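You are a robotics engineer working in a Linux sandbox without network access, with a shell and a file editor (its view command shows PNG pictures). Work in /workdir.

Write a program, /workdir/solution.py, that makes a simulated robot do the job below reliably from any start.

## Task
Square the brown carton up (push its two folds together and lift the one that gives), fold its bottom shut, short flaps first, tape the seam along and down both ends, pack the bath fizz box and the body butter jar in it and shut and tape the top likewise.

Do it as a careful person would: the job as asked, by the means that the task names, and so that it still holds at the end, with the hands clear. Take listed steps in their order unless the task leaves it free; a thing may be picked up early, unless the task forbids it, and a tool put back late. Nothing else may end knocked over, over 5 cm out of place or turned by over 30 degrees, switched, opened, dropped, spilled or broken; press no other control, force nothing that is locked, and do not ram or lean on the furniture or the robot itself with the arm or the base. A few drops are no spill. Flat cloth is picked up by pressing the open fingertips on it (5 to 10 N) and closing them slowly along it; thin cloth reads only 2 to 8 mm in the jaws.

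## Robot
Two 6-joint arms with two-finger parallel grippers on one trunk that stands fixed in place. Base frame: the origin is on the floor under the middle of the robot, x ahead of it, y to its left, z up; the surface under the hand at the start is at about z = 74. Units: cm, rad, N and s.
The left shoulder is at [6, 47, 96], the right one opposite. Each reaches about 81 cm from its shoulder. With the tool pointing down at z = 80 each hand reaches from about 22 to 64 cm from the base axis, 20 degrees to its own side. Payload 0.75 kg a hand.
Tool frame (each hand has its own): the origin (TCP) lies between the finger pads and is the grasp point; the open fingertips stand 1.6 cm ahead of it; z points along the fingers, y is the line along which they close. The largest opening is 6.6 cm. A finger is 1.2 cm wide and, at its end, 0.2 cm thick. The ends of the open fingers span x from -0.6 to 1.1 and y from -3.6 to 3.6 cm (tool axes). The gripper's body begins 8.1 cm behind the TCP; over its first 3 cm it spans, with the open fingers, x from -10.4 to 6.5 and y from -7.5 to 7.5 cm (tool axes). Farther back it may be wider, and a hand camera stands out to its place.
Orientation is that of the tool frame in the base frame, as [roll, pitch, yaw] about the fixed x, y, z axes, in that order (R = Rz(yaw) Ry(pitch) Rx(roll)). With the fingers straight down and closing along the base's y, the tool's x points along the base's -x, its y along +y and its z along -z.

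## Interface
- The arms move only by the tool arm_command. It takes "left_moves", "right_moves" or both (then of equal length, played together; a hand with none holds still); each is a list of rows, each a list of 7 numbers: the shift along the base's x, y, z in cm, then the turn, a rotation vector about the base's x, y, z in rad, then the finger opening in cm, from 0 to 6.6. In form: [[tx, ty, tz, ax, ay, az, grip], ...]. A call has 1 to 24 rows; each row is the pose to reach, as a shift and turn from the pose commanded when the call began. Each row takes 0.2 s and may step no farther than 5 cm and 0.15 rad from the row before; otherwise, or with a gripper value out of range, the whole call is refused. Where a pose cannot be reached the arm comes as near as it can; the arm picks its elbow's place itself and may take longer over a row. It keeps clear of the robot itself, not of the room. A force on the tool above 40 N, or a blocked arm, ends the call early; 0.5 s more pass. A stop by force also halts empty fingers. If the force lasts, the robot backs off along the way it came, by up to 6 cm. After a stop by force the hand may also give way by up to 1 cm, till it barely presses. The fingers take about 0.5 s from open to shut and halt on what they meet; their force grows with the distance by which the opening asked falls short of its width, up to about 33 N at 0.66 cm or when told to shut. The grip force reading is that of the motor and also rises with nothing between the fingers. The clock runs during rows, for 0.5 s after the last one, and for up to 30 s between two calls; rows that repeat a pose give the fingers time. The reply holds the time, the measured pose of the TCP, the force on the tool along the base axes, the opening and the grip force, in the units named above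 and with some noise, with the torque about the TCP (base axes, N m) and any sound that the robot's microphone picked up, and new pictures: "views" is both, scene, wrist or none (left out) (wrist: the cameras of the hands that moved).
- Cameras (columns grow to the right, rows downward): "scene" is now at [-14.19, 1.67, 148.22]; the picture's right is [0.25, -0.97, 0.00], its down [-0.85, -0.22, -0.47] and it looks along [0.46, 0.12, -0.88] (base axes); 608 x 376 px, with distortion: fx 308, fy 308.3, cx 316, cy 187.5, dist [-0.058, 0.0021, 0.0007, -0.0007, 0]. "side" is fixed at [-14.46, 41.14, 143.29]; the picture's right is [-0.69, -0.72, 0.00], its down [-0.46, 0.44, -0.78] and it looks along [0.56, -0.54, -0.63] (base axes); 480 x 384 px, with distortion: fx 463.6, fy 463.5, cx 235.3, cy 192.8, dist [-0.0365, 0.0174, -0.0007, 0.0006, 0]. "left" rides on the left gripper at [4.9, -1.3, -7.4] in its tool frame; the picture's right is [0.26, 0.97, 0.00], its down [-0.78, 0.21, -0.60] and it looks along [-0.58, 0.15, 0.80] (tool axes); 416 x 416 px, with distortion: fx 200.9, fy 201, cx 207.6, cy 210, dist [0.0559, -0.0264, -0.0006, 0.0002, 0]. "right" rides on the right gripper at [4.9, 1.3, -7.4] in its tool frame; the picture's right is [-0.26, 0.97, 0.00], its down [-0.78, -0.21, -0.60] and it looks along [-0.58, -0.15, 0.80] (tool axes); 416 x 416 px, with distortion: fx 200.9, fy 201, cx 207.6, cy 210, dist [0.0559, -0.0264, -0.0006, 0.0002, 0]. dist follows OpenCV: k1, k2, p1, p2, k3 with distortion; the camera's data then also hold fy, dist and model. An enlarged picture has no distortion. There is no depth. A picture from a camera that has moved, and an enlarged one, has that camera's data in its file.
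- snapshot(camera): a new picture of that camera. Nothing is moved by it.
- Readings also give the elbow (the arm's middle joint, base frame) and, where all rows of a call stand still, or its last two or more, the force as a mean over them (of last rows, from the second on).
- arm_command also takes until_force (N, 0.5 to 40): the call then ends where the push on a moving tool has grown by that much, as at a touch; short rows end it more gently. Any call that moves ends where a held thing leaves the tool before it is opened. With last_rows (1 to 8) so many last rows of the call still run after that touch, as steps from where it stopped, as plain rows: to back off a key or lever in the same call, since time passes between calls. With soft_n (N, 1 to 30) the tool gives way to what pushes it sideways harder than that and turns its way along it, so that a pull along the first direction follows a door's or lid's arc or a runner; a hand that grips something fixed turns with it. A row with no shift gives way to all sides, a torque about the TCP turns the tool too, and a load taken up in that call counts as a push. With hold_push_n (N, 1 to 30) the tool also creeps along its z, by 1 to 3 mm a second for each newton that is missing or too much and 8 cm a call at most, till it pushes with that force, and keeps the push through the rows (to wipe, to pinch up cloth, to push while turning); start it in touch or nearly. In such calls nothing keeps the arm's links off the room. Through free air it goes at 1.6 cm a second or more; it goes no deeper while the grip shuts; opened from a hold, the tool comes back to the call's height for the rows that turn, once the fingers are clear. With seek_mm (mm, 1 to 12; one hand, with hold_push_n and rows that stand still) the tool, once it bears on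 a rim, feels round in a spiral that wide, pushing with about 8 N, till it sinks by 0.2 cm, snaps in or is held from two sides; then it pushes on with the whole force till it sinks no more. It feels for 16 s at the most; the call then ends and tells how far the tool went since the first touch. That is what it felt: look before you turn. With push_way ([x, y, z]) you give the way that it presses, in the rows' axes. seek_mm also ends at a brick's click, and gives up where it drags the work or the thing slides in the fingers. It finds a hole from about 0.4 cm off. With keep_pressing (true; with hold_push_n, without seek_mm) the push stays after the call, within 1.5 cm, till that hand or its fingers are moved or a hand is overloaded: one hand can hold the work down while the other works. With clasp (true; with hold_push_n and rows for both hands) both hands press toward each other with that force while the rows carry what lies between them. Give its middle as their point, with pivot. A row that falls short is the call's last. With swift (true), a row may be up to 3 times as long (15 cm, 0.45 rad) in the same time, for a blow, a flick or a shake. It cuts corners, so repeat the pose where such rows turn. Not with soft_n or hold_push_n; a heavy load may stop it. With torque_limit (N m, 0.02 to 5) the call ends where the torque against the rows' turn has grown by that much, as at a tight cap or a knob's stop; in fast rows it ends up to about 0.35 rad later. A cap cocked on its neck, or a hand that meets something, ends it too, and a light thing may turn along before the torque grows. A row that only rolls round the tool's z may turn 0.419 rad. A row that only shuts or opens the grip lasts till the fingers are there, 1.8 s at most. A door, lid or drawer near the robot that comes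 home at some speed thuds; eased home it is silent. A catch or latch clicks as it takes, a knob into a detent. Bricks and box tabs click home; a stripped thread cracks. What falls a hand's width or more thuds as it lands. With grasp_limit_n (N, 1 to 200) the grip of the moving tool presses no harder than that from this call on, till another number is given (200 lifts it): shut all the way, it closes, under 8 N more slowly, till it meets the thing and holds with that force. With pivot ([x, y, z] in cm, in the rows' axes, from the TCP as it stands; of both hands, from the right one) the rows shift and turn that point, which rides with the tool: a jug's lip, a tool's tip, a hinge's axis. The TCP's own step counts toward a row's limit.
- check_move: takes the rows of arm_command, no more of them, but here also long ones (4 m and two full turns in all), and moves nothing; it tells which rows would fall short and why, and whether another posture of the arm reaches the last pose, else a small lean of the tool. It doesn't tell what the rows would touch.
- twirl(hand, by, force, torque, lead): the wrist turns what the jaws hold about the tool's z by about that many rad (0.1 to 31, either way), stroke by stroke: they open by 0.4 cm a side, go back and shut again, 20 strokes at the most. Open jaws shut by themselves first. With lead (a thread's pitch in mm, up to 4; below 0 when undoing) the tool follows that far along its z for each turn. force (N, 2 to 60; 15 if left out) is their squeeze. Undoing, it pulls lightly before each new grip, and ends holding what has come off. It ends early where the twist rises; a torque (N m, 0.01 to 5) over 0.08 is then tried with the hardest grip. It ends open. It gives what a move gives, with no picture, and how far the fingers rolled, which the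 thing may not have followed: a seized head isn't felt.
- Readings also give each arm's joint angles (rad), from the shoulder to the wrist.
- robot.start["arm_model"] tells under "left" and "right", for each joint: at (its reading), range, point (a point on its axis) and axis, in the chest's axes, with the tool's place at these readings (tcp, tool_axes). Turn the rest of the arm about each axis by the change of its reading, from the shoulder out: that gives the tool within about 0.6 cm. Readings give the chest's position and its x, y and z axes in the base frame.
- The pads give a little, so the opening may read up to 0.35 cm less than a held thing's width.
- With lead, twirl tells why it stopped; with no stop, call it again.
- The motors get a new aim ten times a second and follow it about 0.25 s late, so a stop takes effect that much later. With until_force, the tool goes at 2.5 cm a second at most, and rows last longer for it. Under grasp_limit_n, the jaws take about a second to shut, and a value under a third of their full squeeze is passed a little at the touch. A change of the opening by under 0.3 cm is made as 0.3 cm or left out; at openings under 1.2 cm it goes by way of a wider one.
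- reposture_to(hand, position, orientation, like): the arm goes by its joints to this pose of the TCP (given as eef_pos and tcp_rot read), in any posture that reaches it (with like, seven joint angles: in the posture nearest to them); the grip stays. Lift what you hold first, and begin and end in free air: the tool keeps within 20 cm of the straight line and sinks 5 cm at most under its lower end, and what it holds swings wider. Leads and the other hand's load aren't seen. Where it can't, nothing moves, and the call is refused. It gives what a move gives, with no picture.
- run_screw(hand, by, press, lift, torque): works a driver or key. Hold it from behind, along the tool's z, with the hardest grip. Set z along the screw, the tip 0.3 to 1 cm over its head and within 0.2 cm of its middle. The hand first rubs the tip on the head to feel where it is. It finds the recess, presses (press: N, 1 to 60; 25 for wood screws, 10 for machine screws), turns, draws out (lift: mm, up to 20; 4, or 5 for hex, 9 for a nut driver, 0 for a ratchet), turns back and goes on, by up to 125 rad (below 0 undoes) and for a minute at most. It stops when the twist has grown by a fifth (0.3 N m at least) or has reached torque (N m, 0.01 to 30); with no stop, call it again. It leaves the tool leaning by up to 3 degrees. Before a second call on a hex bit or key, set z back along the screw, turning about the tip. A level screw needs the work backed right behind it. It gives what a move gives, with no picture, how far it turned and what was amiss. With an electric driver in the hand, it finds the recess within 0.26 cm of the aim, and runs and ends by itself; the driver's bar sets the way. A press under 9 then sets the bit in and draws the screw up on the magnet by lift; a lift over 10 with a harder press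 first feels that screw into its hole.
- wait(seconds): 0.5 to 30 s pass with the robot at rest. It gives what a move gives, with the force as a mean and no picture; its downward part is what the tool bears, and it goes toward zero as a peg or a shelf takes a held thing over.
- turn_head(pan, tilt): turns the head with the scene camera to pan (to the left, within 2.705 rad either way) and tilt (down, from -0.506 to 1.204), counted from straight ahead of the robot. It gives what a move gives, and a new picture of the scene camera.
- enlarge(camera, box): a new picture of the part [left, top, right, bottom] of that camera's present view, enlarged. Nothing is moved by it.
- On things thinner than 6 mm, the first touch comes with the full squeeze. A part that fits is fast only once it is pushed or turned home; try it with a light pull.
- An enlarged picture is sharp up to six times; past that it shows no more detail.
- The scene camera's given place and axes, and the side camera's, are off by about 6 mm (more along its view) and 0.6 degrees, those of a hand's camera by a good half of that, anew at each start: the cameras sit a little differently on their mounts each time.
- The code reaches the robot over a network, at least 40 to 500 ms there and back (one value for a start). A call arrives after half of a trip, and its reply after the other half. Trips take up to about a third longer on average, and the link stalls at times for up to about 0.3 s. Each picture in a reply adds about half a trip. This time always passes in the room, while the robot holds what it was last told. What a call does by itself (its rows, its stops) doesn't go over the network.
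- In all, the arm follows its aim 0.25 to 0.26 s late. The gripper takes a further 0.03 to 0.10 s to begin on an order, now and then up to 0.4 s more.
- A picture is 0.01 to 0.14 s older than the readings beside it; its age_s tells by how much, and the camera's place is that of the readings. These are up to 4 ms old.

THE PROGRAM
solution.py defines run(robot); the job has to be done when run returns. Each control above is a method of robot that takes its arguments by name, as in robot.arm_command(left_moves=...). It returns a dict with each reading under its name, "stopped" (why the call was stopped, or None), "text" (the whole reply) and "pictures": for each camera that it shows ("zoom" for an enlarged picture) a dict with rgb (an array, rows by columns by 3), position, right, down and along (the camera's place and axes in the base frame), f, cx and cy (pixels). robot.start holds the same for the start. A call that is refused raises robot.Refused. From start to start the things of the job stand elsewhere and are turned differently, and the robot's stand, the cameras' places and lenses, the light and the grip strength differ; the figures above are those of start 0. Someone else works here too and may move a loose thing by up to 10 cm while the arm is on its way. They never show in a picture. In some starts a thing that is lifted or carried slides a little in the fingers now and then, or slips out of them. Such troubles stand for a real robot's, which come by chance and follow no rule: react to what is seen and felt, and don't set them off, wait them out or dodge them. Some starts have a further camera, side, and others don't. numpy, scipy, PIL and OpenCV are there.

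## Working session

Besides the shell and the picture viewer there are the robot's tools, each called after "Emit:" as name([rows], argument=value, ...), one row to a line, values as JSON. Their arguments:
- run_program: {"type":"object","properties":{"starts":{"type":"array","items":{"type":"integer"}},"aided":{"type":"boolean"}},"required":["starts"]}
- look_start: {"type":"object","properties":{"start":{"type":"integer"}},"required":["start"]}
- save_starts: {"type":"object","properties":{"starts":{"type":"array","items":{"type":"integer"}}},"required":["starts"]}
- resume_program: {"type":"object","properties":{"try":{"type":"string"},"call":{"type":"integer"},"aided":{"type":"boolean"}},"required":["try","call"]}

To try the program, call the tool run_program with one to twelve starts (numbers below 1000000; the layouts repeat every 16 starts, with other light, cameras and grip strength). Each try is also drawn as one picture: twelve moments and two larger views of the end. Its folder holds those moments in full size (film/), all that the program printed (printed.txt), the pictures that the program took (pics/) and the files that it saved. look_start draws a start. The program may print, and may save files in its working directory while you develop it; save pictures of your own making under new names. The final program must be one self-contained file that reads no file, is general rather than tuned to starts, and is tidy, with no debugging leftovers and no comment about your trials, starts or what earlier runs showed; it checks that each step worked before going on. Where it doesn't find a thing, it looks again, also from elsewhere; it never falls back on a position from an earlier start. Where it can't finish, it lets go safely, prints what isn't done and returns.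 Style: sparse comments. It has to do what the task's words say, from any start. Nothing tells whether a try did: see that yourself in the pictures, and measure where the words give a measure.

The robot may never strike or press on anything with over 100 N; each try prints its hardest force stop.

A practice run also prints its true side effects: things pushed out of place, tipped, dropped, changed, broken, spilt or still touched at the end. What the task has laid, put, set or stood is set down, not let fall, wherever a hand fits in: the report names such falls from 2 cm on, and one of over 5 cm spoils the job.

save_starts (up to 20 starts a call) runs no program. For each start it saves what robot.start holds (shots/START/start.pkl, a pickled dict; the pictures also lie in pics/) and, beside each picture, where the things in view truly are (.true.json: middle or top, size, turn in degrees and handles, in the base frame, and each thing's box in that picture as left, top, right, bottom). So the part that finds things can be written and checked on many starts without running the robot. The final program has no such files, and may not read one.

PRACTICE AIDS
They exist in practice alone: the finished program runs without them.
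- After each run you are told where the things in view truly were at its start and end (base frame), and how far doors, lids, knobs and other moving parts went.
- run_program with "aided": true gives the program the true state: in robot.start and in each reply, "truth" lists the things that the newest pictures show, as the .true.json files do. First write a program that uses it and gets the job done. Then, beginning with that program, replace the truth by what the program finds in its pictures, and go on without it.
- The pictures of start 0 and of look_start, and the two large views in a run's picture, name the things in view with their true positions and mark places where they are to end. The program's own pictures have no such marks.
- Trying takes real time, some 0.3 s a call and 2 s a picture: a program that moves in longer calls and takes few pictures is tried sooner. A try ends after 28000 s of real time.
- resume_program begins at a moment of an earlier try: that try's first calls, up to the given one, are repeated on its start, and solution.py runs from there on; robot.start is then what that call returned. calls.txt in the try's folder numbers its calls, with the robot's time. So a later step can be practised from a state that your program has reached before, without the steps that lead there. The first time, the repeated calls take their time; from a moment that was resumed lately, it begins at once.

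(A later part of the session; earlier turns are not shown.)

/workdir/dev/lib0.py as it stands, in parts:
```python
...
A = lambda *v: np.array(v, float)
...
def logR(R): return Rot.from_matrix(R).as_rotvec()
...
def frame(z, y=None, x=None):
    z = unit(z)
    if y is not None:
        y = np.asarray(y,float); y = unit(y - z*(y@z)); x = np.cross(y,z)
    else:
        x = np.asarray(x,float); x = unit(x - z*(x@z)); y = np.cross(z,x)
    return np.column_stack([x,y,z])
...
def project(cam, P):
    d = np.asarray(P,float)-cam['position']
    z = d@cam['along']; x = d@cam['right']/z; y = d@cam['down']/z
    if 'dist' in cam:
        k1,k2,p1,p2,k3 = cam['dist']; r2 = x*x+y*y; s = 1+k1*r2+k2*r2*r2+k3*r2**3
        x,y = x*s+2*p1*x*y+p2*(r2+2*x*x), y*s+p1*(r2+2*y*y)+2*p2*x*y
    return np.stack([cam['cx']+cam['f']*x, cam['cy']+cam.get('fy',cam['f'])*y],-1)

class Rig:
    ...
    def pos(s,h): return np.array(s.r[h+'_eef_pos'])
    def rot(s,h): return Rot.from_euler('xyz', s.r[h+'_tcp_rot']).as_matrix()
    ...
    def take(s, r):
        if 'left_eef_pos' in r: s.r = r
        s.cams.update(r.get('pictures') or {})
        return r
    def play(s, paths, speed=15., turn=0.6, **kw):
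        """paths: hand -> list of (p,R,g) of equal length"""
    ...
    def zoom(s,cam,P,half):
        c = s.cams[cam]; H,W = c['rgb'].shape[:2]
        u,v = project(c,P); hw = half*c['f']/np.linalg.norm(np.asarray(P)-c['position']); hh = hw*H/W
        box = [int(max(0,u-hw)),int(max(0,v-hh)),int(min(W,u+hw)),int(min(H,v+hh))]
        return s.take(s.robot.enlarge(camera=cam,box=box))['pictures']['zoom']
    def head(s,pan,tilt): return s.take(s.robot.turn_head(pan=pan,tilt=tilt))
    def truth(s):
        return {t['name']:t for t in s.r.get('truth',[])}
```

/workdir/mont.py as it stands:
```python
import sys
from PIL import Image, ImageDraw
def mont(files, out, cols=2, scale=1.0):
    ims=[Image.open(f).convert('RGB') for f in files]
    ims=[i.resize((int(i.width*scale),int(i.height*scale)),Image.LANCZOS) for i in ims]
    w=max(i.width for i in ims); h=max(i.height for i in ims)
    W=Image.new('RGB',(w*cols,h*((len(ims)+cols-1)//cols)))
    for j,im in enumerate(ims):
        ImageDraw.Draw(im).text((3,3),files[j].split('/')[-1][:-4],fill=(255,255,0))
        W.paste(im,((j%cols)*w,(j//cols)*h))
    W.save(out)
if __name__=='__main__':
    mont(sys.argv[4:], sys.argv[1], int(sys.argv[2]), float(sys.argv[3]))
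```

View /workdir/pics/m.png

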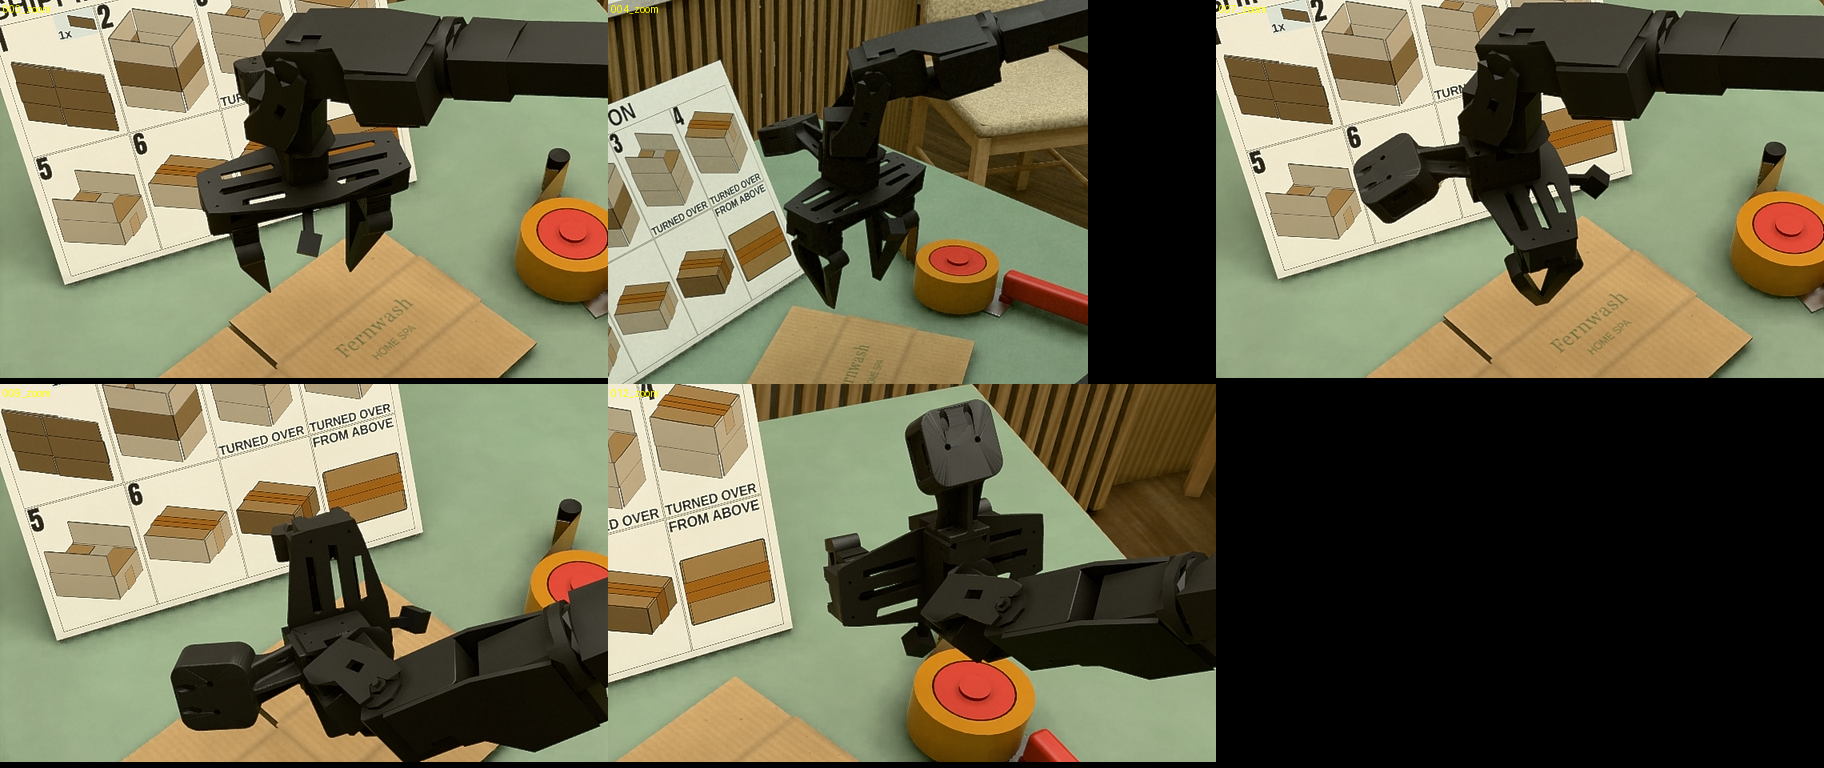

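View /workdir/pics/m2.png

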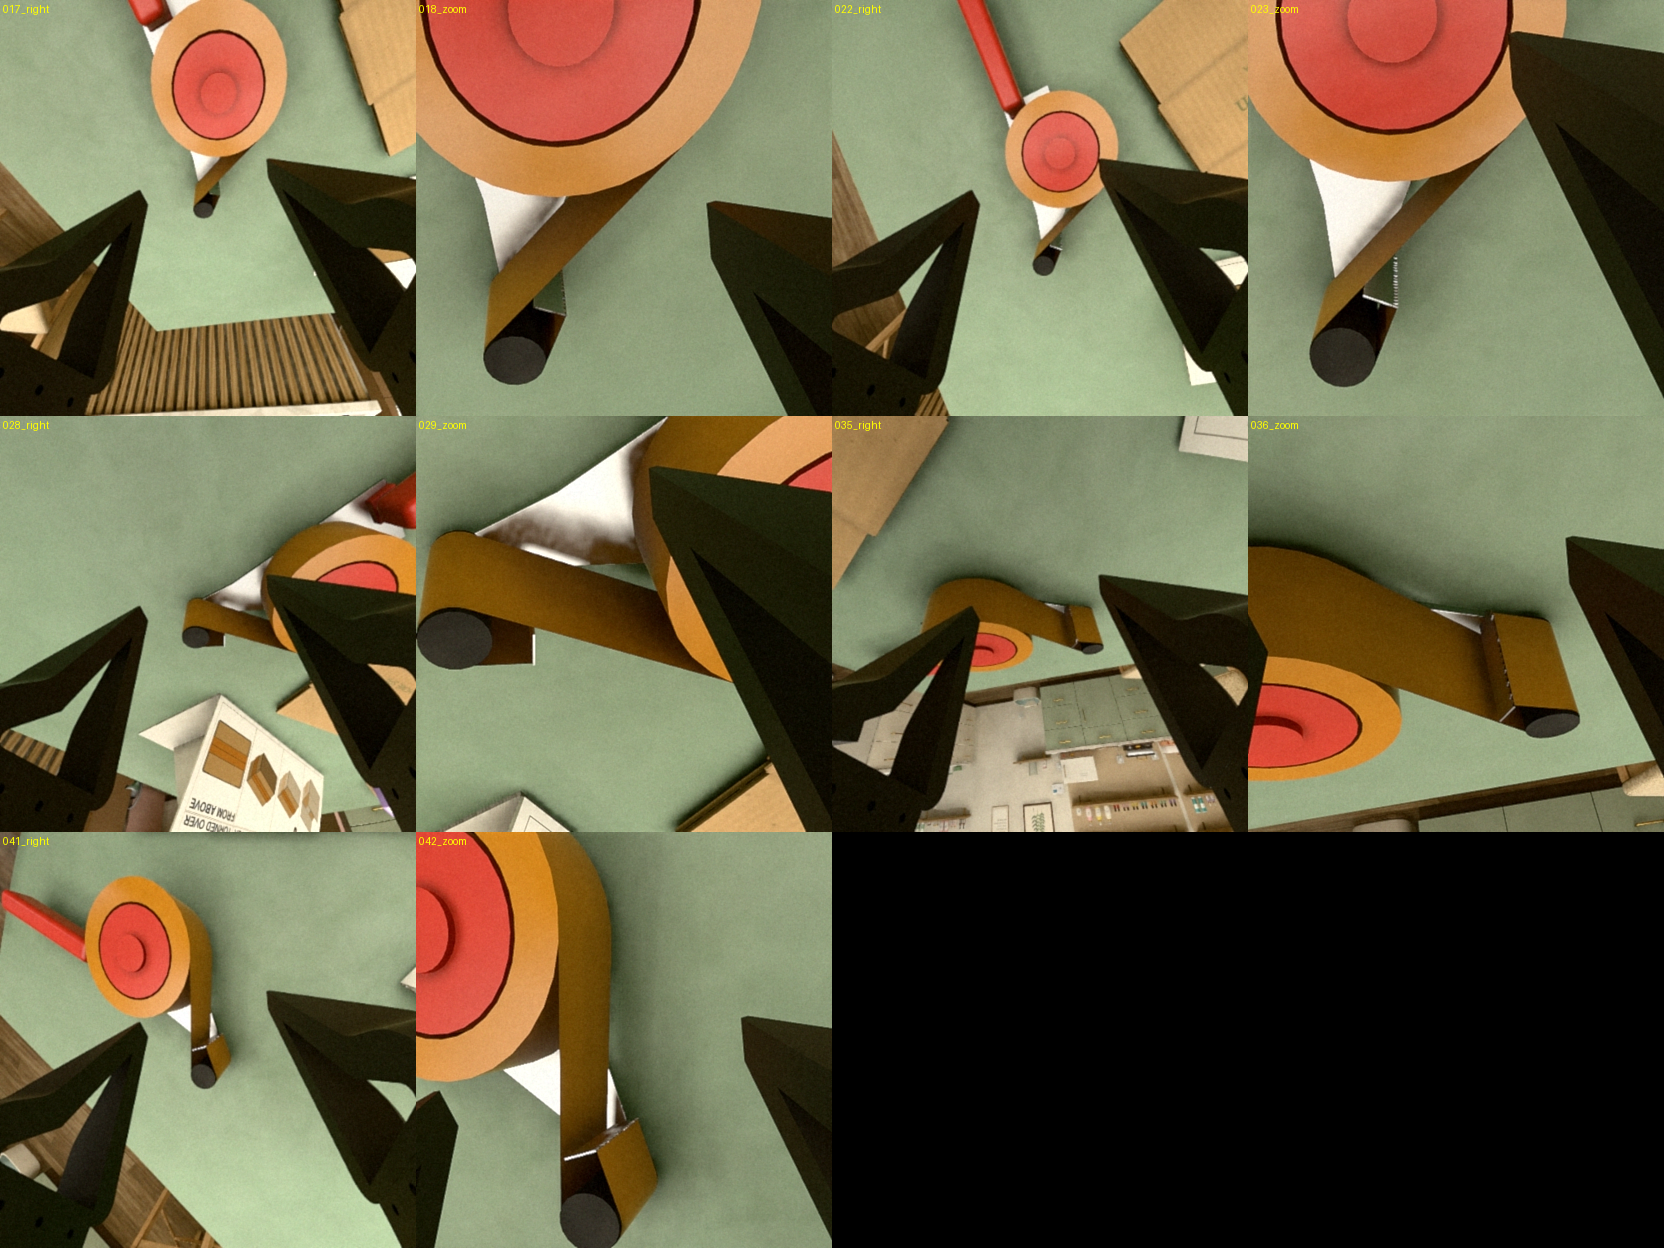

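```bash
cd /workdir; cat > dev/an.py <<'EOF'
import sys; sys.path.insert(0,'/workdir/dev')
from lib0 import *
def load(f):
    c = json.load(open(f+'.json'))
    for k in ('position','right','down','along','dist'):
        if k in c: c[k]=np.array(c[k],float)
    c['rgb']=np.array(Image.open(f+'.png').convert('RGB')); return c
def ray(c,uv):
    uv=np.asarray(uv,float).reshape(-1,1,2)
    K=np.array([[c['f'],0,c['cx']],[0,c.get('fy',c['f']),c['cy']],[0,0,1]])
    n=cv2.undistortPoints(uv,K,c.get('dist',np.zeros(5))).reshape(-1,2)
    return n[:,:1]*c['right']+n[:,1:]*c['down']+c['along']
def onz(c,uv,z):
    d=ray(c,uv); return c['position']+d*((z-c['position'][2])/d[:,2:])
def rect(c,x0,x1,y0,y1,z,res=20,grid=2):
    xs=np.arange(x1,x0,-1/res); ys=np.arange(y1,y0,-1/res)
    X,Y=np.meshgrid(xs,ys,indexing='ij'); P=np.stack([X,Y,np.full_like(X,z)],-1)
    uv=project(c,P).astype(np.float32)
    im=cv2.remap(c['rgb'],uv[...,0],uv[...,1],cv2.INTER_LINEAR)
    if grid:
        for x in range(int(np.ceil(x0/grid))*grid,int(x1)+1,grid):
            r=int((x1-x)*res); cv2.line(im,(0,r),(im.shape[1],r),(255,255,255),1); cv2.putText(im,str(x),(0,r),0,.4,(255,255,0))
        for y in range(int(np.ceil(y0/grid))*grid,int(y1)+1,grid):
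            r=int((y1-y)*res); cv2.line(im,(r,0),(r,im.shape[0]),(255,255,255),1); cv2.putText(im,str(y),(r,10),0,.4,(255,255,0))
    return im
EOF
python3 - <<'EOF'
import sys; sys.path.insert(0,'/workdir/dev')
from an import *
a=rect(load('runs/002_start0/pics/009_zoom'),22,60,-58,-38,79.3,26)
b=rect(load('runs/002_start0/pics/012_zoom'),22,60,-58,-38,79.3,26)
c=rect(load('runs/003_start0/pics/022_right'),22,60,-58,-38,79.3,26)
Image.fromarray(np.hstack([a,b,c])).save('pics/m.png')
EOF
```

```text
(no output)
```

View /workdir/pics/m.png

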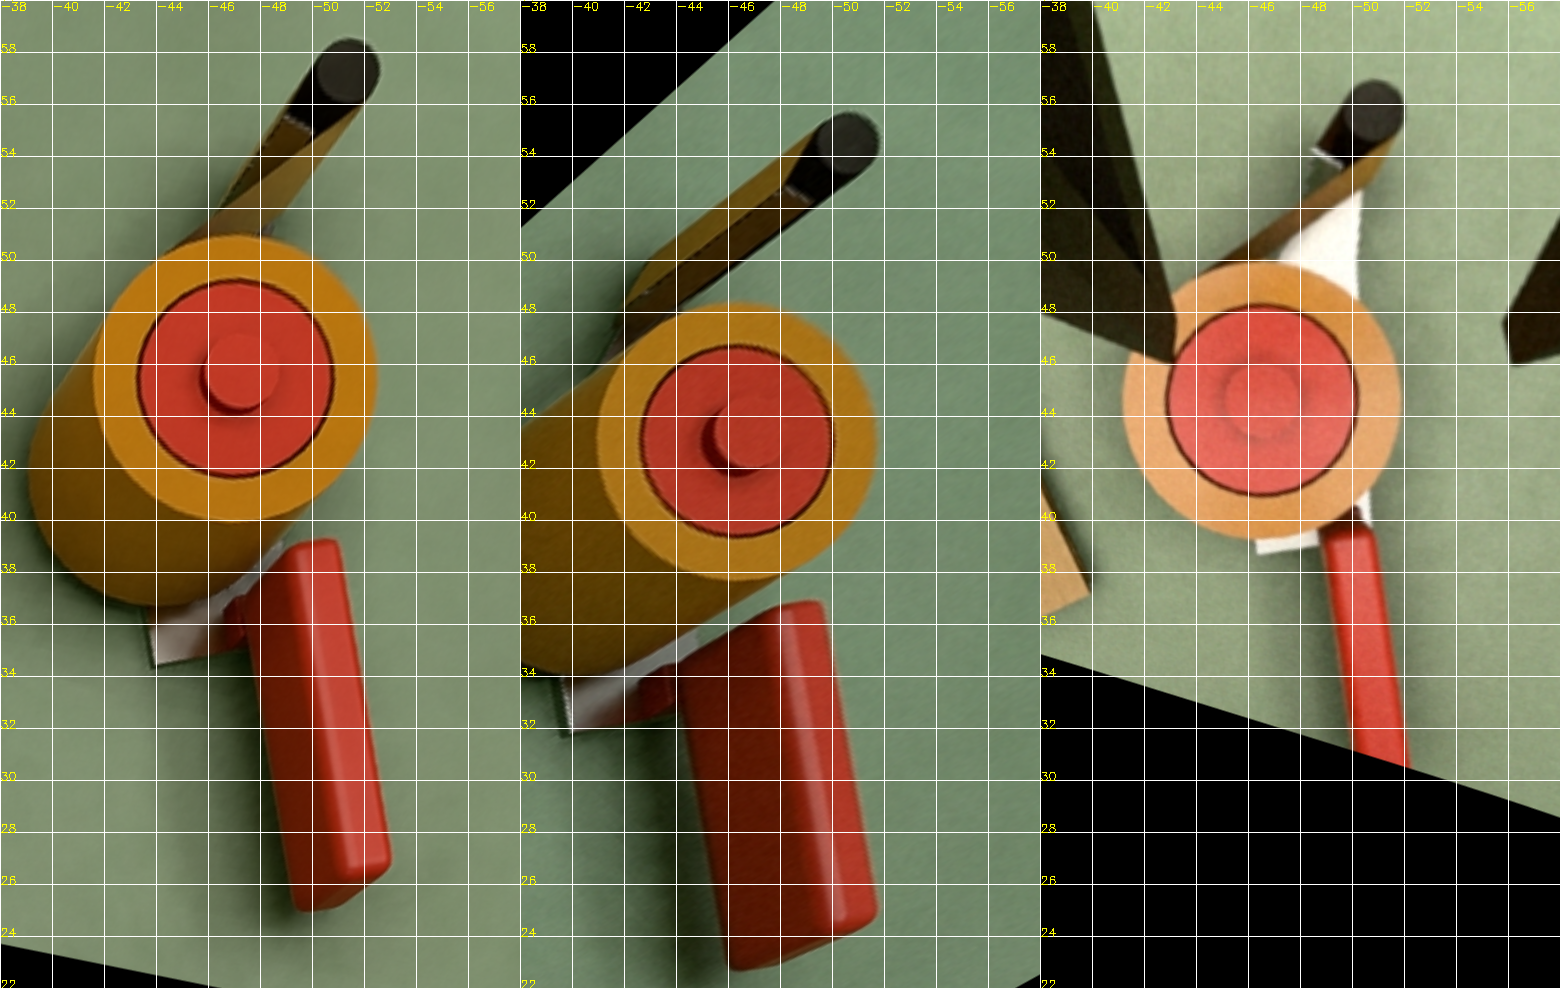

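```bash
cd /workdir; cat >> dev/lib0.py <<'EOF'

LOG = open('log.txt','a') if __name__!='lib0' else None
def log(*a):
    print(*a, file=LOG, flush=True)
def state(g, tag='', hands=('left','right')):
    T = g.truth(); out = f"{tag} t={g.r['clock']} "
    c = T.get('brown carton')
    if c: out += f"C={c['centre']} yaw={c['yaw']} tilt={c['tilt']} "
    for n,t in T.items():
        if 'now' in t: out += ''.join(w[0] for w in n.split()[2:])+f"={t['now']:.0f} "
    log(out)
    for h in hands:
        log(f"   {h[0]} p={g.pos(h)} e={g.pos(h)-g.p[h]} re={np.degrees(logR(g.rot(h)@g.R[h].T)).round(1)} F={g.r[h+'_force']} T={g.r[h+'_ft_torque']} o={g.r[h+'_opening']} gf={g.r[h+'_gripper_force']}"+(' '+str(g.r['stopped']) if g.r['stopped'] else ''))
    with open('truth.jsonl','a') as f: f.write(json.dumps({'tag':tag,'t':g.r['clock'],'truth':g.r.get('truth'),'r':{k:v for k,v in g.r.items() if k not in('pictures','text','truth','arm_model')}})+'\n')
EOF
cat > dev/e2.py <<'EOF'
def run(robot):
    g = Rig(robot)
    g.head(-0.2,0.85)
    # tool y along the fold (base x); bracket (-x) up/out
    tl, tr = 35, 40
    zl = A(0,-np.sin(np.radians(tl)),-np.cos(np.radians(tl))); zr = A(0,np.sin(np.radians(tr)),-np.cos(np.radians(tr)))
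    RL = frame(zl, x=[0,1,0]); RR = frame(zr, x=[0,-1,0])
    def tip(h,P): return np.asarray(P,float)-1.6*(zl if h=='left' else zr)
    X=36.4
    g.play({'left':[(tip('left',[X,0,90]),RL,4),(tip('left',[X,0,77]),RL,4)],'right':[(tip('right',[X-1,-41,90]),RR,4),(tip('right',[X-1,-41,77]),RR,4)]})
    state(g,'above')
    for z in (76,75.5,75,74.5,74,73.6):
        g.play({'left':[(tip('left',[X,0,z]),RL,4)],'right':[(tip('right',[X-1,-41,z]),RR,4)]},speed=3); state(g,f'z{z}')
    g.zoom('scene',[36,-20,78],32)
    for k in range(1,7):
        g.play({'left':[(tip('left',[X,-0.45*k,74.0]),RL,4)],'right':[(tip('right',[X-1,-41+0.6*k,74.0]),RR,4)]},speed=3); state(g,f'push{k}')
    g.zoom('scene',[36,-20,78],32)
    for a in (10,20,30,40,50,60,70,80,90):
        t=np.radians(a); r=12.5
        P=[X-1,-23.5-r*np.cos(t)-1.0*np.sin(t),74.2+r*np.sin(t)-1.0*np.cos(t)]
        g.play({'right':[(tip('right',P),RR,4)]},speed=4); state(g,f'arc{a}')
        if a in (30,60,90): g.zoom('scene',[36,-20,78],32)
    g.play({'right':[(tip('right',[X-1,-38,88]),RR,4)]},speed=4); state(g,'off')
    g.zoom('scene',[36,-20,78],32)
    g.take(robot.wait(seconds=10)); state(g,'10s')
    g.zoom('scene',[36,-20,78],32)
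EOF
cat dev/lib0.py dev/e2.py > solution.py
```

```text
(no output)
```

Emit:
run_program(starts=[3], aided=true)

```text
start 3: the program ran to its end; ended at 50 s after 32 calls; force stops 5, the hardest at 40 N; side effects: none; picture: runs/004_start3/film.png
truly, at the start (base frame, cm): brown carton middle [36.4, -13.0, 74.2], turned -90.0 degrees; bath fizz box middle [44.8, 18.5, 77.4], turned -87.0 degrees; brown carton inside top [32.7, -13.0, 81.8], turned -90.0 degrees; body butter jar middle [35.7, 18.5, 77.6], turned -90.0 degrees; order board middle [40.0, 18.5, 74.4], turned -90.0 degrees; brown carton left bottom flap middle [28.7, -10.0, 74.8], turned to 0.0 degrees (shut 90.0, open 0.0); brown carton left wall middle [36.4, -10.0, 74.8], turned to 2.0 degrees (shut 90.0, open 0.0); brown carton front bottom flap middle [28.3, -13.0, 74.2], turned to 0.0 degrees (shut 90.0, open 0.0); brown carton left top flap middle [44.2, -10.0, 74.8], turned to 0.0 degrees (shut 90.0, open 0.0); brown carton back wall middle [36.4, -28.0, 75.1], turned to 178.0 degrees (shut 90.0, open 0.0); brown carton back bottom flap middle [28.3, -28.0, 75.1], turned to 0.0 degrees (shut 90.0, open 0.0); brown carton front top flap middle [44.6, -13.0, 74.2], turned to 0.0 degrees (shut 90.0, open 0.0); brown carton back top flap middle [44.6, -28.0, 75.1], turned to 0.0 degrees (shut 90.0, open 0.0); red tape gun middle [41.0, -48.0, 76.9], turned 10.0 degrees
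truly, at the end (base frame, cm): brown carton middle [36.4, -13.0, 74.2], turned -90.0 degrees; bath fizz box middle [44.8, 18.5, 77.4], turned -87.0 degrees; brown carton inside top [32.7, -13.0, 81.8], turned -90.0 degrees; body butter jar middle [35.7, 18.5, 77.6], turned -90.0 degrees; brown carton left wall middle [36.4, -10.0, 74.8], turned to 2.0 degrees (shut 90.0, open 0.0); brown carton left top flap middle [44.2, -10.0, 74.8], turned to 0.0 degrees (shut 90.0, open 0.0); brown carton left bottom flap middle [28.7, -10.0, 74.8], turned to 0.0 degrees (shut 90.0, open 0.0); brown carton front top flap middle [44.6, -13.0, 74.2], turned to 0.0 degrees (shut 90.0, open 0.0); brown carton front bottom flap middle [28.3, -13.0, 74.2], turned to 0.0 degrees (shut 90.0, open 0.0); red tape gun middle [41.7, -45.4, 76.9], turned 4.0 degrees; brown carton right wall middle [36.4, -31.0, 74.4], turned to 2.0 degrees (shut 90.0, open 0.0); brown carton back wall middle [36.4, -28.0, 75.1], turned to 178.0 degrees (shut 90.0, open 0.0); brown carton right top flap middle [44.2, -31.0, 74.4], turned to -0.0 degrees (shut 90.0, open 0.0); brown carton back bottom flap middle [28.3, -28.0, 75.1], turned to 0.0 degrees (shut 90.0, open 0.0); order board middle [40.0, 18.5, 74.4], turned -90.0 degrees; brown carton back top flap middle [44.6, -28.0, 75.1], turned to 0.0 degrees (shut 90.0, open 0.0)
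truly, parts that move: brown carton left bottom flap turns from 90 (shut) to 0 (open) degrees: 0 at the start, 0 to 0 on the way, 0 at the end; brown carton left wall turns from 90 (shut) to 0 (open) degrees: 2 at the start, 2 to 2 on the way, 2 at the end; brown carton front bottom flap turns from 90 (shut) to 0 (open) degrees: 0 at the start, 0 to 0 on the way, 0 at the end; brown carton left top flap turns from 90 (shut) to 0 (open) degrees: 0 at the start, 0 to 0 on the way, 0 at the end; brown carton back wall turns from 90 (shut) to 0 (open) degrees: 178 at the start, 178 to 178 on the way, 178 at the end; brown carton back bottom flap turns from 90 (shut) to 0 (open) degrees: 0 at the start, 0 to 0 on the way, 0 at the end; brown carton front top flap turns from 90 (shut) to 0 (open) degrees: 0 at the start, 0 to 0 on the way, 0 at the end; brown carton back top flap turns from 90 (shut) to 0 (open) degrees: 0 at the start, 0 to 0 on the way, 0 at the end
STOP stopped in row 1 (right hand): the force on the tool passed its limit at 40 N (the readings are from after the stop); the commanded pose is now the measured one
STOP stopped in row 5 (right hand): the force on the tool passed its limit at 40 N (the readings are from after the stop); the commanded pose is now the measured one
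STOP stopped in row 6 (right hand): the force on the tool passed its limit at 40 N (the readings are from after the stop); the commanded pose is now the measured one
STOP stopped in row 5 (right hand): the force on the tool passed its limit at 40 N (the readings are from after the stop); the commanded pose is now the measured one
STOP stopped in row 5 (right hand): the force on the tool passed its limit at 40 N (the readings are from after the stop); the commanded pose is now the measured one
```

```bash
cd /workdir; R=$(ls -d runs/* | tail -1); ls $R; cat $R/log.txt; python3 mont.py pics/m.png 3 1 $R/pics/*zoom.png
```

```text
calls.txt
film
film.png
log.txt
pics
printed.txt
solution.py
truth.jsonl
above t=6.1 C=[36.4, -13.0, 74.2] yaw=-90.0 tilt=0 lw=2 ltf=0 bw=178 lbf=0 bbf=0 ftf=0 btf=0 fbf=0 
   l p=[36.27  0.89 78.84] e=[-0.13 -0.03  0.53] re=[-0.2  1.  -0.9] F=[1.9, -2.5, 3.7] T=[0.06, 0.21, -0.21] o=3.99 gf=0.1
   r p=[ 35.39 -42.02  79.14] e=[-0.01  0.01  0.91] re=[0.5 0.5 1. ] F=[4.5, -0.7, 3.9] T=[0.17, 0.13, 0.18] o=3.99 gf=0.1
z76 t=7.2 C=[36.4, -13.0, 74.2] yaw=-90.0 tilt=0 lw=2 ltf=0 bw=178 lbf=0 bbf=0 ftf=0 btf=0 fbf=0 
   l p=[36.3   0.93 77.81] e=[-0.1   0.01  0.5 ] re=[-0.3  1.  -0.8] F=[1.1, -1.9, 4.1] T=[0.1, 0.26, -0.22] o=3.99 gf=0.0
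   r p=[ 35.36 -41.94  78.36] e=[-0.04  0.09  1.13] re=[ 0.8 -0.2  1.7] F=[-4.2, 0.7, 16.9] T=[-0.39, -0.52, -0.01] o=3.9 gf=0.0
z75.5 t=8.0 C=[36.4, -13.0, 74.2] yaw=-90.0 tilt=0 lw=2 ltf=0 bw=178 lbf=0 bbf=0 ftf=0 btf=0 fbf=0 
   l p=[36.28  0.97 77.38] e=[-0.12  0.05  0.57] re=[-0.3  1.  -0.8] F=[2.2, -2.4, 3.1] T=[0.09, 0.26, -0.21] o=3.99 gf=0.0
   r p=[ 35.38 -41.85  78.26] e=[-0.02  0.18  1.53] re=[ 1.1 -1.   2.4] F=[-7.7, 1.8, 24.6] T=[-0.53, -0.72, 0.03] o=3.87 gf=0.2
z75 t=8.9 C=[36.4, -13.0, 74.2] yaw=-90.0 tilt=0 lw=2 ltf=0 bw=178 lbf=0 bbf=0 btf=0 ftf=0 fbf=0 
   l p=[36.19  1.04 76.75] e=[-0.21  0.12  0.44] re=[-0.2  1.2 -0.9] F=[0.6, 0.0, 5.0] T=[0.09, 0.26, -0.25] o=3.99 gf=0.0
   r p=[ 35.48 -41.72  78.03] e=[0.08 0.31 1.8 ] re=[ 1.4 -1.7  2.7] F=[-7.0, 5.7, 24.5] T=[-0.31, -0.51, 0.39] o=3.99 gf=0.1
z74.5 t=10.1 C=[36.4, -13.0, 74.2] yaw=-90.0 tilt=0 lw=2 ltf=0 bw=178 lbf=0 bbf=0 btf=0 ftf=0 fbf=0 
   l p=[36.19  1.04 76.3 ] e=[0. 0. 0.] re=[0. 0. 0.] F=[-2.4, 1.6, -0.2] T=[-0.05, -0.25, 0.25] o=3.99 gf=0.1 stopped in row 1 (right hand): the force on the tool passed its limit at 40 N (the readings are from after the stop); the commanded pose is now the measured one
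   r p=[ 35.54 -41.71  78.03] e=[0. 0. 0.] re=[0. 0. 0.] F=[-4.1, 0.1, 4.8] T=[-0.48, -0.5, -0.29] o=3.96 gf=0.0 stopped in row 1 (right hand): the force on the tool passed its limit at 40 N (the readings are from after the stop); the commanded pose is now the measured one
z74 t=11.9 C=[36.4, -13.0, 74.2] yaw=-90.0 tilt=0 lw=2 ltf=0 bw=178 lbf=0 bbf=0 btf=0 ftf=0 fbf=0 
   l p=[36.56  0.85 76.29] e=[0. 0. 0.] re=[0. 0. 0.] F=[-1.9, 2.1, -0.2] T=[-0.07, -0.25, 0.25] o=3.99 gf=0.1 stopped in row 5 (right hand): the force on the tool passed its limit at 40 N (the readings are from after the stop); the commanded pose is now the measured one
   r p=[ 36.35 -41.79  77.79] e=[0. 0. 0.] re=[0. 0. 0.] F=[-1.0, 0.9, 2.4] T=[-0.4, -0.39, -0.15] o=3.99 gf=0.1 stopped in row 5 (right hand): the force on the tool passed its limit at 40 N (the readings are from after the stop); the commanded pose is now the measured one
z73.6 t=13.7 C=[36.4, -13.0, 74.2] yaw=-90.0 tilt=0 lw=2 ltf=0 bw=178 lbf=0 bbf=0 btf=0 ftf=0 fbf=0 
   l p=[36.6   0.82 76.22] e=[0. 0. 0.] re=[0. 0. 0.] F=[-2.7, 0.4, 0.4] T=[0.04, -0.3, 0.17] o=3.99 gf=0.0 stopped in row 6 (right hand): the force on the tool passed its limit at 40 N (the readings are from after the stop); the commanded pose is now the measured one
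   r p=[ 36.45 -41.75  77.72] e=[0. 0. 0.] re=[0. 0. 0.] F=[1.4, -0.3, 2.6] T=[-0.25, -0.29, -0.08] o=3.96 gf=0.1 stopped in row 6 (right hand): the force on the tool passed its limit at 40 N (the readings are from after the stop); the commanded pose is now the measured one
push1 t=15.8 C=[36.4, -13.0, 74.2] yaw=-90.0 tilt=0 lw=2 ltf=0 bw=178 lbf=0 btf=0 bbf=0 ftf=0 fbf=0 
   l p=[36.51  0.58 76.08] e=[0. 0. 0.] re=[0. 0. 0.] F=[3.4, -4.0, -1.2] T=[0.03, -0.17, 0.04] o=3.99 gf=0.0 stopped in row 5 (right hand): the force on the tool passed its limit at 40 N (the readings are from after the stop); the commanded pose is now the measured one
   r p=[ 36.7  -41.52  77.54] e=[0. 0. 0.] re=[0. 0. 0.] F=[0.1, -0.7, 1.8] T=[-0.09, -0.2, -0.11] o=3.96 gf=0.1 stopped in row 5 (right hand): the force on the tool passed its limit at 40 N (the readings are from after the stop); the commanded pose is now the measured one
push2 t=17.8 C=[36.4, -13.0, 74.2] yaw=-90.0 tilt=0 lw=2 ltf=0 bw=178 lbf=0 btf=0 bbf=0 ftf=0 fbf=0 
   l p=[36.48  0.17 76.05] e=[0. 0. 0.] re=[0. 0. 0.] F=[-2.7, 2.4, 0.1] T=[-0.08, -0.26, 0.17] o=3.99 gf=0.0 stopped in row 5 (right hand): the force on the tool passed its limit at 40 N (the readings are from after the stop); the commanded pose is now the measured one
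   r p=[ 36.72 -41.03  77.23] e=[0. 0. 0.] re=[0. 0. 0.] F=[1.0, -1.2, 1.2] T=[-0.02, -0.18, -0.11] o=3.96 gf=0.1 stopped in row 5 (right hand): the force on the tool passed its limit at 40 N (the readings are from after the stop); the commanded pose is now the measured one
push3 t=19.5 C=[36.4, -13.0, 74.2] yaw=-90.0 tilt=0 lw=2 ltf=0 bw=178 lbf=0 btf=0 ftf=0 bbf=0 fbf=0 
   l p=[36.44 -0.3  75.89] e=[0.04 0.13 0.58] re=[-0.3 -0.3 -0. ] F=[-7.1, 9.7, 6.1] T=[0.04, 0.32, -0.23] o=3.99 gf=0.1
   r p=[ 37.   -40.81  77.17] e=[ 1.6  -0.58  1.94] re=[-0.1 -5.   1. ] F=[-7.4, -8.4, 37.0] T=[-1.04, -1.55, -0.26] o=3.93 gf=0.1
push4 t=20.4 C=[36.4, -13.0, 74.2] yaw=-90.0 tilt=0 lw=2 ltf=0 bw=178 lbf=0 btf=0 ftf=0 bbf=0 fbf=0 
   l p=[36.45 -0.75 75.94] e=[0.05 0.13 0.63] re=[-0.4 -0.4 -0. ] F=[-6.2, 9.3, 4.9] T=[-0.02, 0.23, -0.16] o=3.99 gf=0.0
   r p=[ 37.17 -40.42  77.16] e=[ 1.77 -0.79  1.93] re=[-0.2 -4.9  0.5] F=[-1.5, -12.2, 36.2] T=[-1.06, -1.49, -0.36] o=3.9 gf=0.1
push5 t=21.2 C=[36.4, -13.0, 74.2] yaw=-90.0 tilt=0 lw=2 ltf=0 bw=178 lbf=0 btf=0 ftf=0 bbf=0 fbf=0 
   l p=[36.5  -1.26 75.98] e=[0.1  0.07 0.67] re=[-0.4 -0.6  0.1] F=[-8.1, 9.9, 5.0] T=[-0.02, -0.03, 0.04] o=3.99 gf=0.1
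   r p=[ 37.44 -39.81  77.12] e=[ 2.04 -0.78  1.89] re=[-0.3 -5.1  0.2] F=[1.7, -10.8, 35.1] T=[-1.18, -1.4, -0.29] o=3.96 gf=0.1
push6 t=22.1 C=[36.4, -13.0, 74.2] yaw=-90.0 tilt=0 lw=2 ltf=0 bw=178 lbf=0 btf=0 ftf=0 bbf=0 fbf=0 
   l p=[36.54 -1.62 75.97] e=[0.14 0.16 0.66] re=[-0.4 -0.6  0.2] F=[-8.3, 10.5, 4.4] T=[-0.07, -0.17, 0.14] o=3.99 gf=0.0
   r p=[ 37.51 -39.42  77.14] e=[ 2.11 -0.99  1.91] re=[-0.2 -5.3 -0. ] F=[2.5, -13.5, 35.0] T=[-1.43, -1.58, -0.45] o=3.96 gf=0.1
arc10 t=23.6 C=[36.4, -13.0, 74.2] yaw=-90.0 tilt=0 lw=2 bw=178 ltf=0 btf=0 bbf=0 lbf=0 ftf=0 fbf=0 
   l p=[36.53 -1.63 75.96] e=[0.13 0.15 0.65] re=[-0.4 -0.6  0.2] F=[-8.1, 10.8, 4.7] T=[-0.05, -0.19, 0.15] o=3.99 gf=0.0
   r p=[ 36.75 -37.45  77.4 ] e=[ 1.35 -0.44  0.79] re=[-0.  -2.7 -0. ] F=[12.1, -6.4, 9.7] T=[-0.43, -0.54, 0.08] o=4.05 gf=1.5
arc20 t=24.9 C=[36.4, -13.0, 74.2] yaw=-90.0 tilt=0 bw=178 lw=2 ltf=0 bbf=0 btf=0 lbf=0 ftf=0 fbf=0 
   l p=[36.53 -1.64 75.96] e=[0.13 0.14 0.65] re=[-0.4 -0.6  0.2] F=[-8.2, 9.8, 4.8] T=[-0.09, -0.21, 0.18] o=3.99 gf=0.0
   r p=[ 35.42 -36.83  78.25] e=[ 0.02 -0.21 -0.51] re=[-0.3  0.9 -0.3] F=[8.8, -0.9, -10.5] T=[-0.2, -0.19, -0.14] o=3.99 gf=0.0
arc30 t=26.2 C=[36.4, -13.0, 74.2] yaw=-90.0 tilt=0 lw=2 bw=178 ltf=0 bbf=0 lbf=0 btf=0 ftf=0 fbf=0 
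   l p=[36.53 -1.64 75.96] e=[0.13 0.14 0.65] re=[-0.4 -0.6  0.2] F=[-7.5, 9.5, 4.5] T=[-0.07, -0.19, 0.13] o=3.99 gf=0.1
   r p=[ 35.42 -36.06  80.2 ] e=[ 0.02 -0.21 -0.61] re=[-0.3  1.  -0.4] F=[8.5, -1.0, -9.0] T=[-0.25, -0.19, -0.17] o=3.99 gf=0.0
arc40 t=27.7 C=[36.4, -13.0, 74.2] yaw=-90.0 tilt=0 lw=2 bw=178 ltf=0 bbf=0 lbf=0 btf=0 ftf=0 fbf=0 
   l p=[36.53 -1.64 75.96] e=[0.13 0.14 0.65] re=[-0.4 -0.6  0.2] F=[-8.2, 9.9, 4.6] T=[-0.08, -0.16, 0.17] o=3.99 gf=0.1
   r p=[ 35.35 -34.87  82.04] e=[-0.05 -0.12 -0.65] re=[-0.4  1.2 -0.4] F=[5.5, 0.1, -9.2] T=[-0.17, -0.16, -0.19] o=3.99 gf=0.0
arc50 t=29.0 C=[36.4, -13.0, 74.2] yaw=-90.0 tilt=0 lw=2 bw=178 ltf=0 bbf=0 lbf=0 ftf=0 btf=0 fbf=0 
   l p=[36.53 -1.64 75.96] e=[0.13 0.14 0.65] re=[-0.4 -0.6  0.2] F=[-8.6, 10.2, 4.3] T=[-0.02, -0.16, 0.16] o=3.99 gf=0.1
   r p=[ 35.13 -33.48  83.56] e=[-0.27 -0.15 -0.8 ] re=[-0.4  1.6 -0.3] F=[1.0, 0.0, -9.3] T=[-0.14, -0.22, -0.22] o=3.99 gf=0.1
arc60 t=30.3 C=[36.4, -13.0, 74.2] yaw=-90.0 tilt=0 lw=2 bw=178 ltf=0 bbf=0 lbf=0 ftf=0 btf=0 fbf=0 
   l p=[36.53 -1.64 75.96] e=[0.13 0.14 0.65] re=[-0.4 -0.6  0.2] F=[-8.8, 10.5, 4.8] T=[-0.06, -0.16, 0.16] o=3.99 gf=0.0
   r p=[ 35.04 -31.89  84.87] e=[-0.36 -0.25 -0.88] re=[-0.6  1.8 -0.5] F=[-2.0, -0.5, -9.0] T=[-0.18, -0.19, -0.22] o=3.99 gf=0.1
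arc70 t=31.8 C=[36.4, -13.0, 74.2] yaw=-90.0 tilt=0 lw=2 ltf=0 bw=178 bbf=0 lbf=0 ftf=0 btf=0 fbf=0 
   l p=[36.53 -1.64 75.96] e=[0.13 0.14 0.65] re=[-0.4 -0.6  0.2] F=[-8.7, 10.4, 5.0] T=[-0.07, -0.12, 0.14] o=3.99 gf=0.0
   r p=[ 34.93 -30.01  85.94] e=[-0.47 -0.27 -0.89] re=[-0.5  2.1 -0.1] F=[-1.4, -2.0, -8.2] T=[0.24, 0.15, 0.08] o=3.99 gf=0.0
arc80 t=33.1 C=[36.4, -13.0, 74.2] yaw=-90.0 tilt=0 lw=2 ltf=0 bw=178 lbf=0 bbf=0 ftf=0 btf=0 fbf=0 
   l p=[36.53 -1.64 75.96] e=[0.13 0.14 0.65] re=[-0.4 -0.6  0.2] F=[-8.2, 10.4, 4.8] T=[-0.09, -0.17, 0.14] o=3.99 gf=0.1
   r p=[ 34.91 -27.97  86.55] e=[-0.49 -0.29 -1.01] re=[-0.8  2.1  0. ] F=[-0.7, -1.7, -8.1] T=[0.05, 0.17, 0.24] o=3.99 gf=0.0
arc90 t=34.3 C=[36.4, -13.0, 74.2] yaw=-90.0 tilt=0 lw=2 ltf=0 bw=178 lbf=0 bbf=0 ftf=0 btf=0 fbf=0 
   l p=[36.53 -1.64 75.96] e=[0.13 0.14 0.65] re=[-0.4 -0.6  0.2] F=[-7.9, 9.9, 5.8] T=[-0.05, -0.16, 0.14] o=3.99 gf=0.1
   r p=[ 34.97 -25.92  86.99] e=[-0.43 -0.39 -0.94] re=[-1.   1.9  0.1] F=[-2.5, -1.8, -5.7] T=[0.04, 0.19, 0.26] o=3.99 gf=0.1
off t=38.6 C=[36.4, -13.0, 74.2] yaw=-90.0 tilt=0 lw=2 ltf=0 lbf=0 ftf=0 fbf=0 bw=178 bbf=0 btf=0 
   l p=[36.53 -1.64 75.96] e=[0.13 0.14 0.65] re=[-0.4 -0.6  0.2] F=[-8.0, 10.5, 5.2] T=[-0.06, -0.16, 0.2] o=3.99 gf=0.1
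   r p=[ 35.22 -38.9   88.71] e=[-0.18  0.13 -0.52] re=[-0.1  1.5 -0.3] F=[-4.8, 1.0, -6.0] T=[-0.13, -0.19, -0.25] o=3.99 gf=0.1
10s t=49.6 C=[36.4, -13.0, 74.2] yaw=-90.0 tilt=0 lw=2 ltf=0 lbf=0 ftf=0 fbf=0 bw=178 bbf=0 btf=0 
   l p=[36.53 -1.64 75.96] e=[0.13 0.14 0.65] re=[-0.4 -0.6  0.2] F=[-8.2, 9.5, 5.5] T=[-0.11, -0.14, 0.16] o=3.99 gf=0.0
   r p=[ 35.23 -38.91  88.71] e=[-0.17  0.12 -0.52] re=[-0.1  1.5 -0.3] F=[-4.2, 2.6, -5.7] T=[-0.15, -0.18, -0.23] o=3.99 gf=0.0
```

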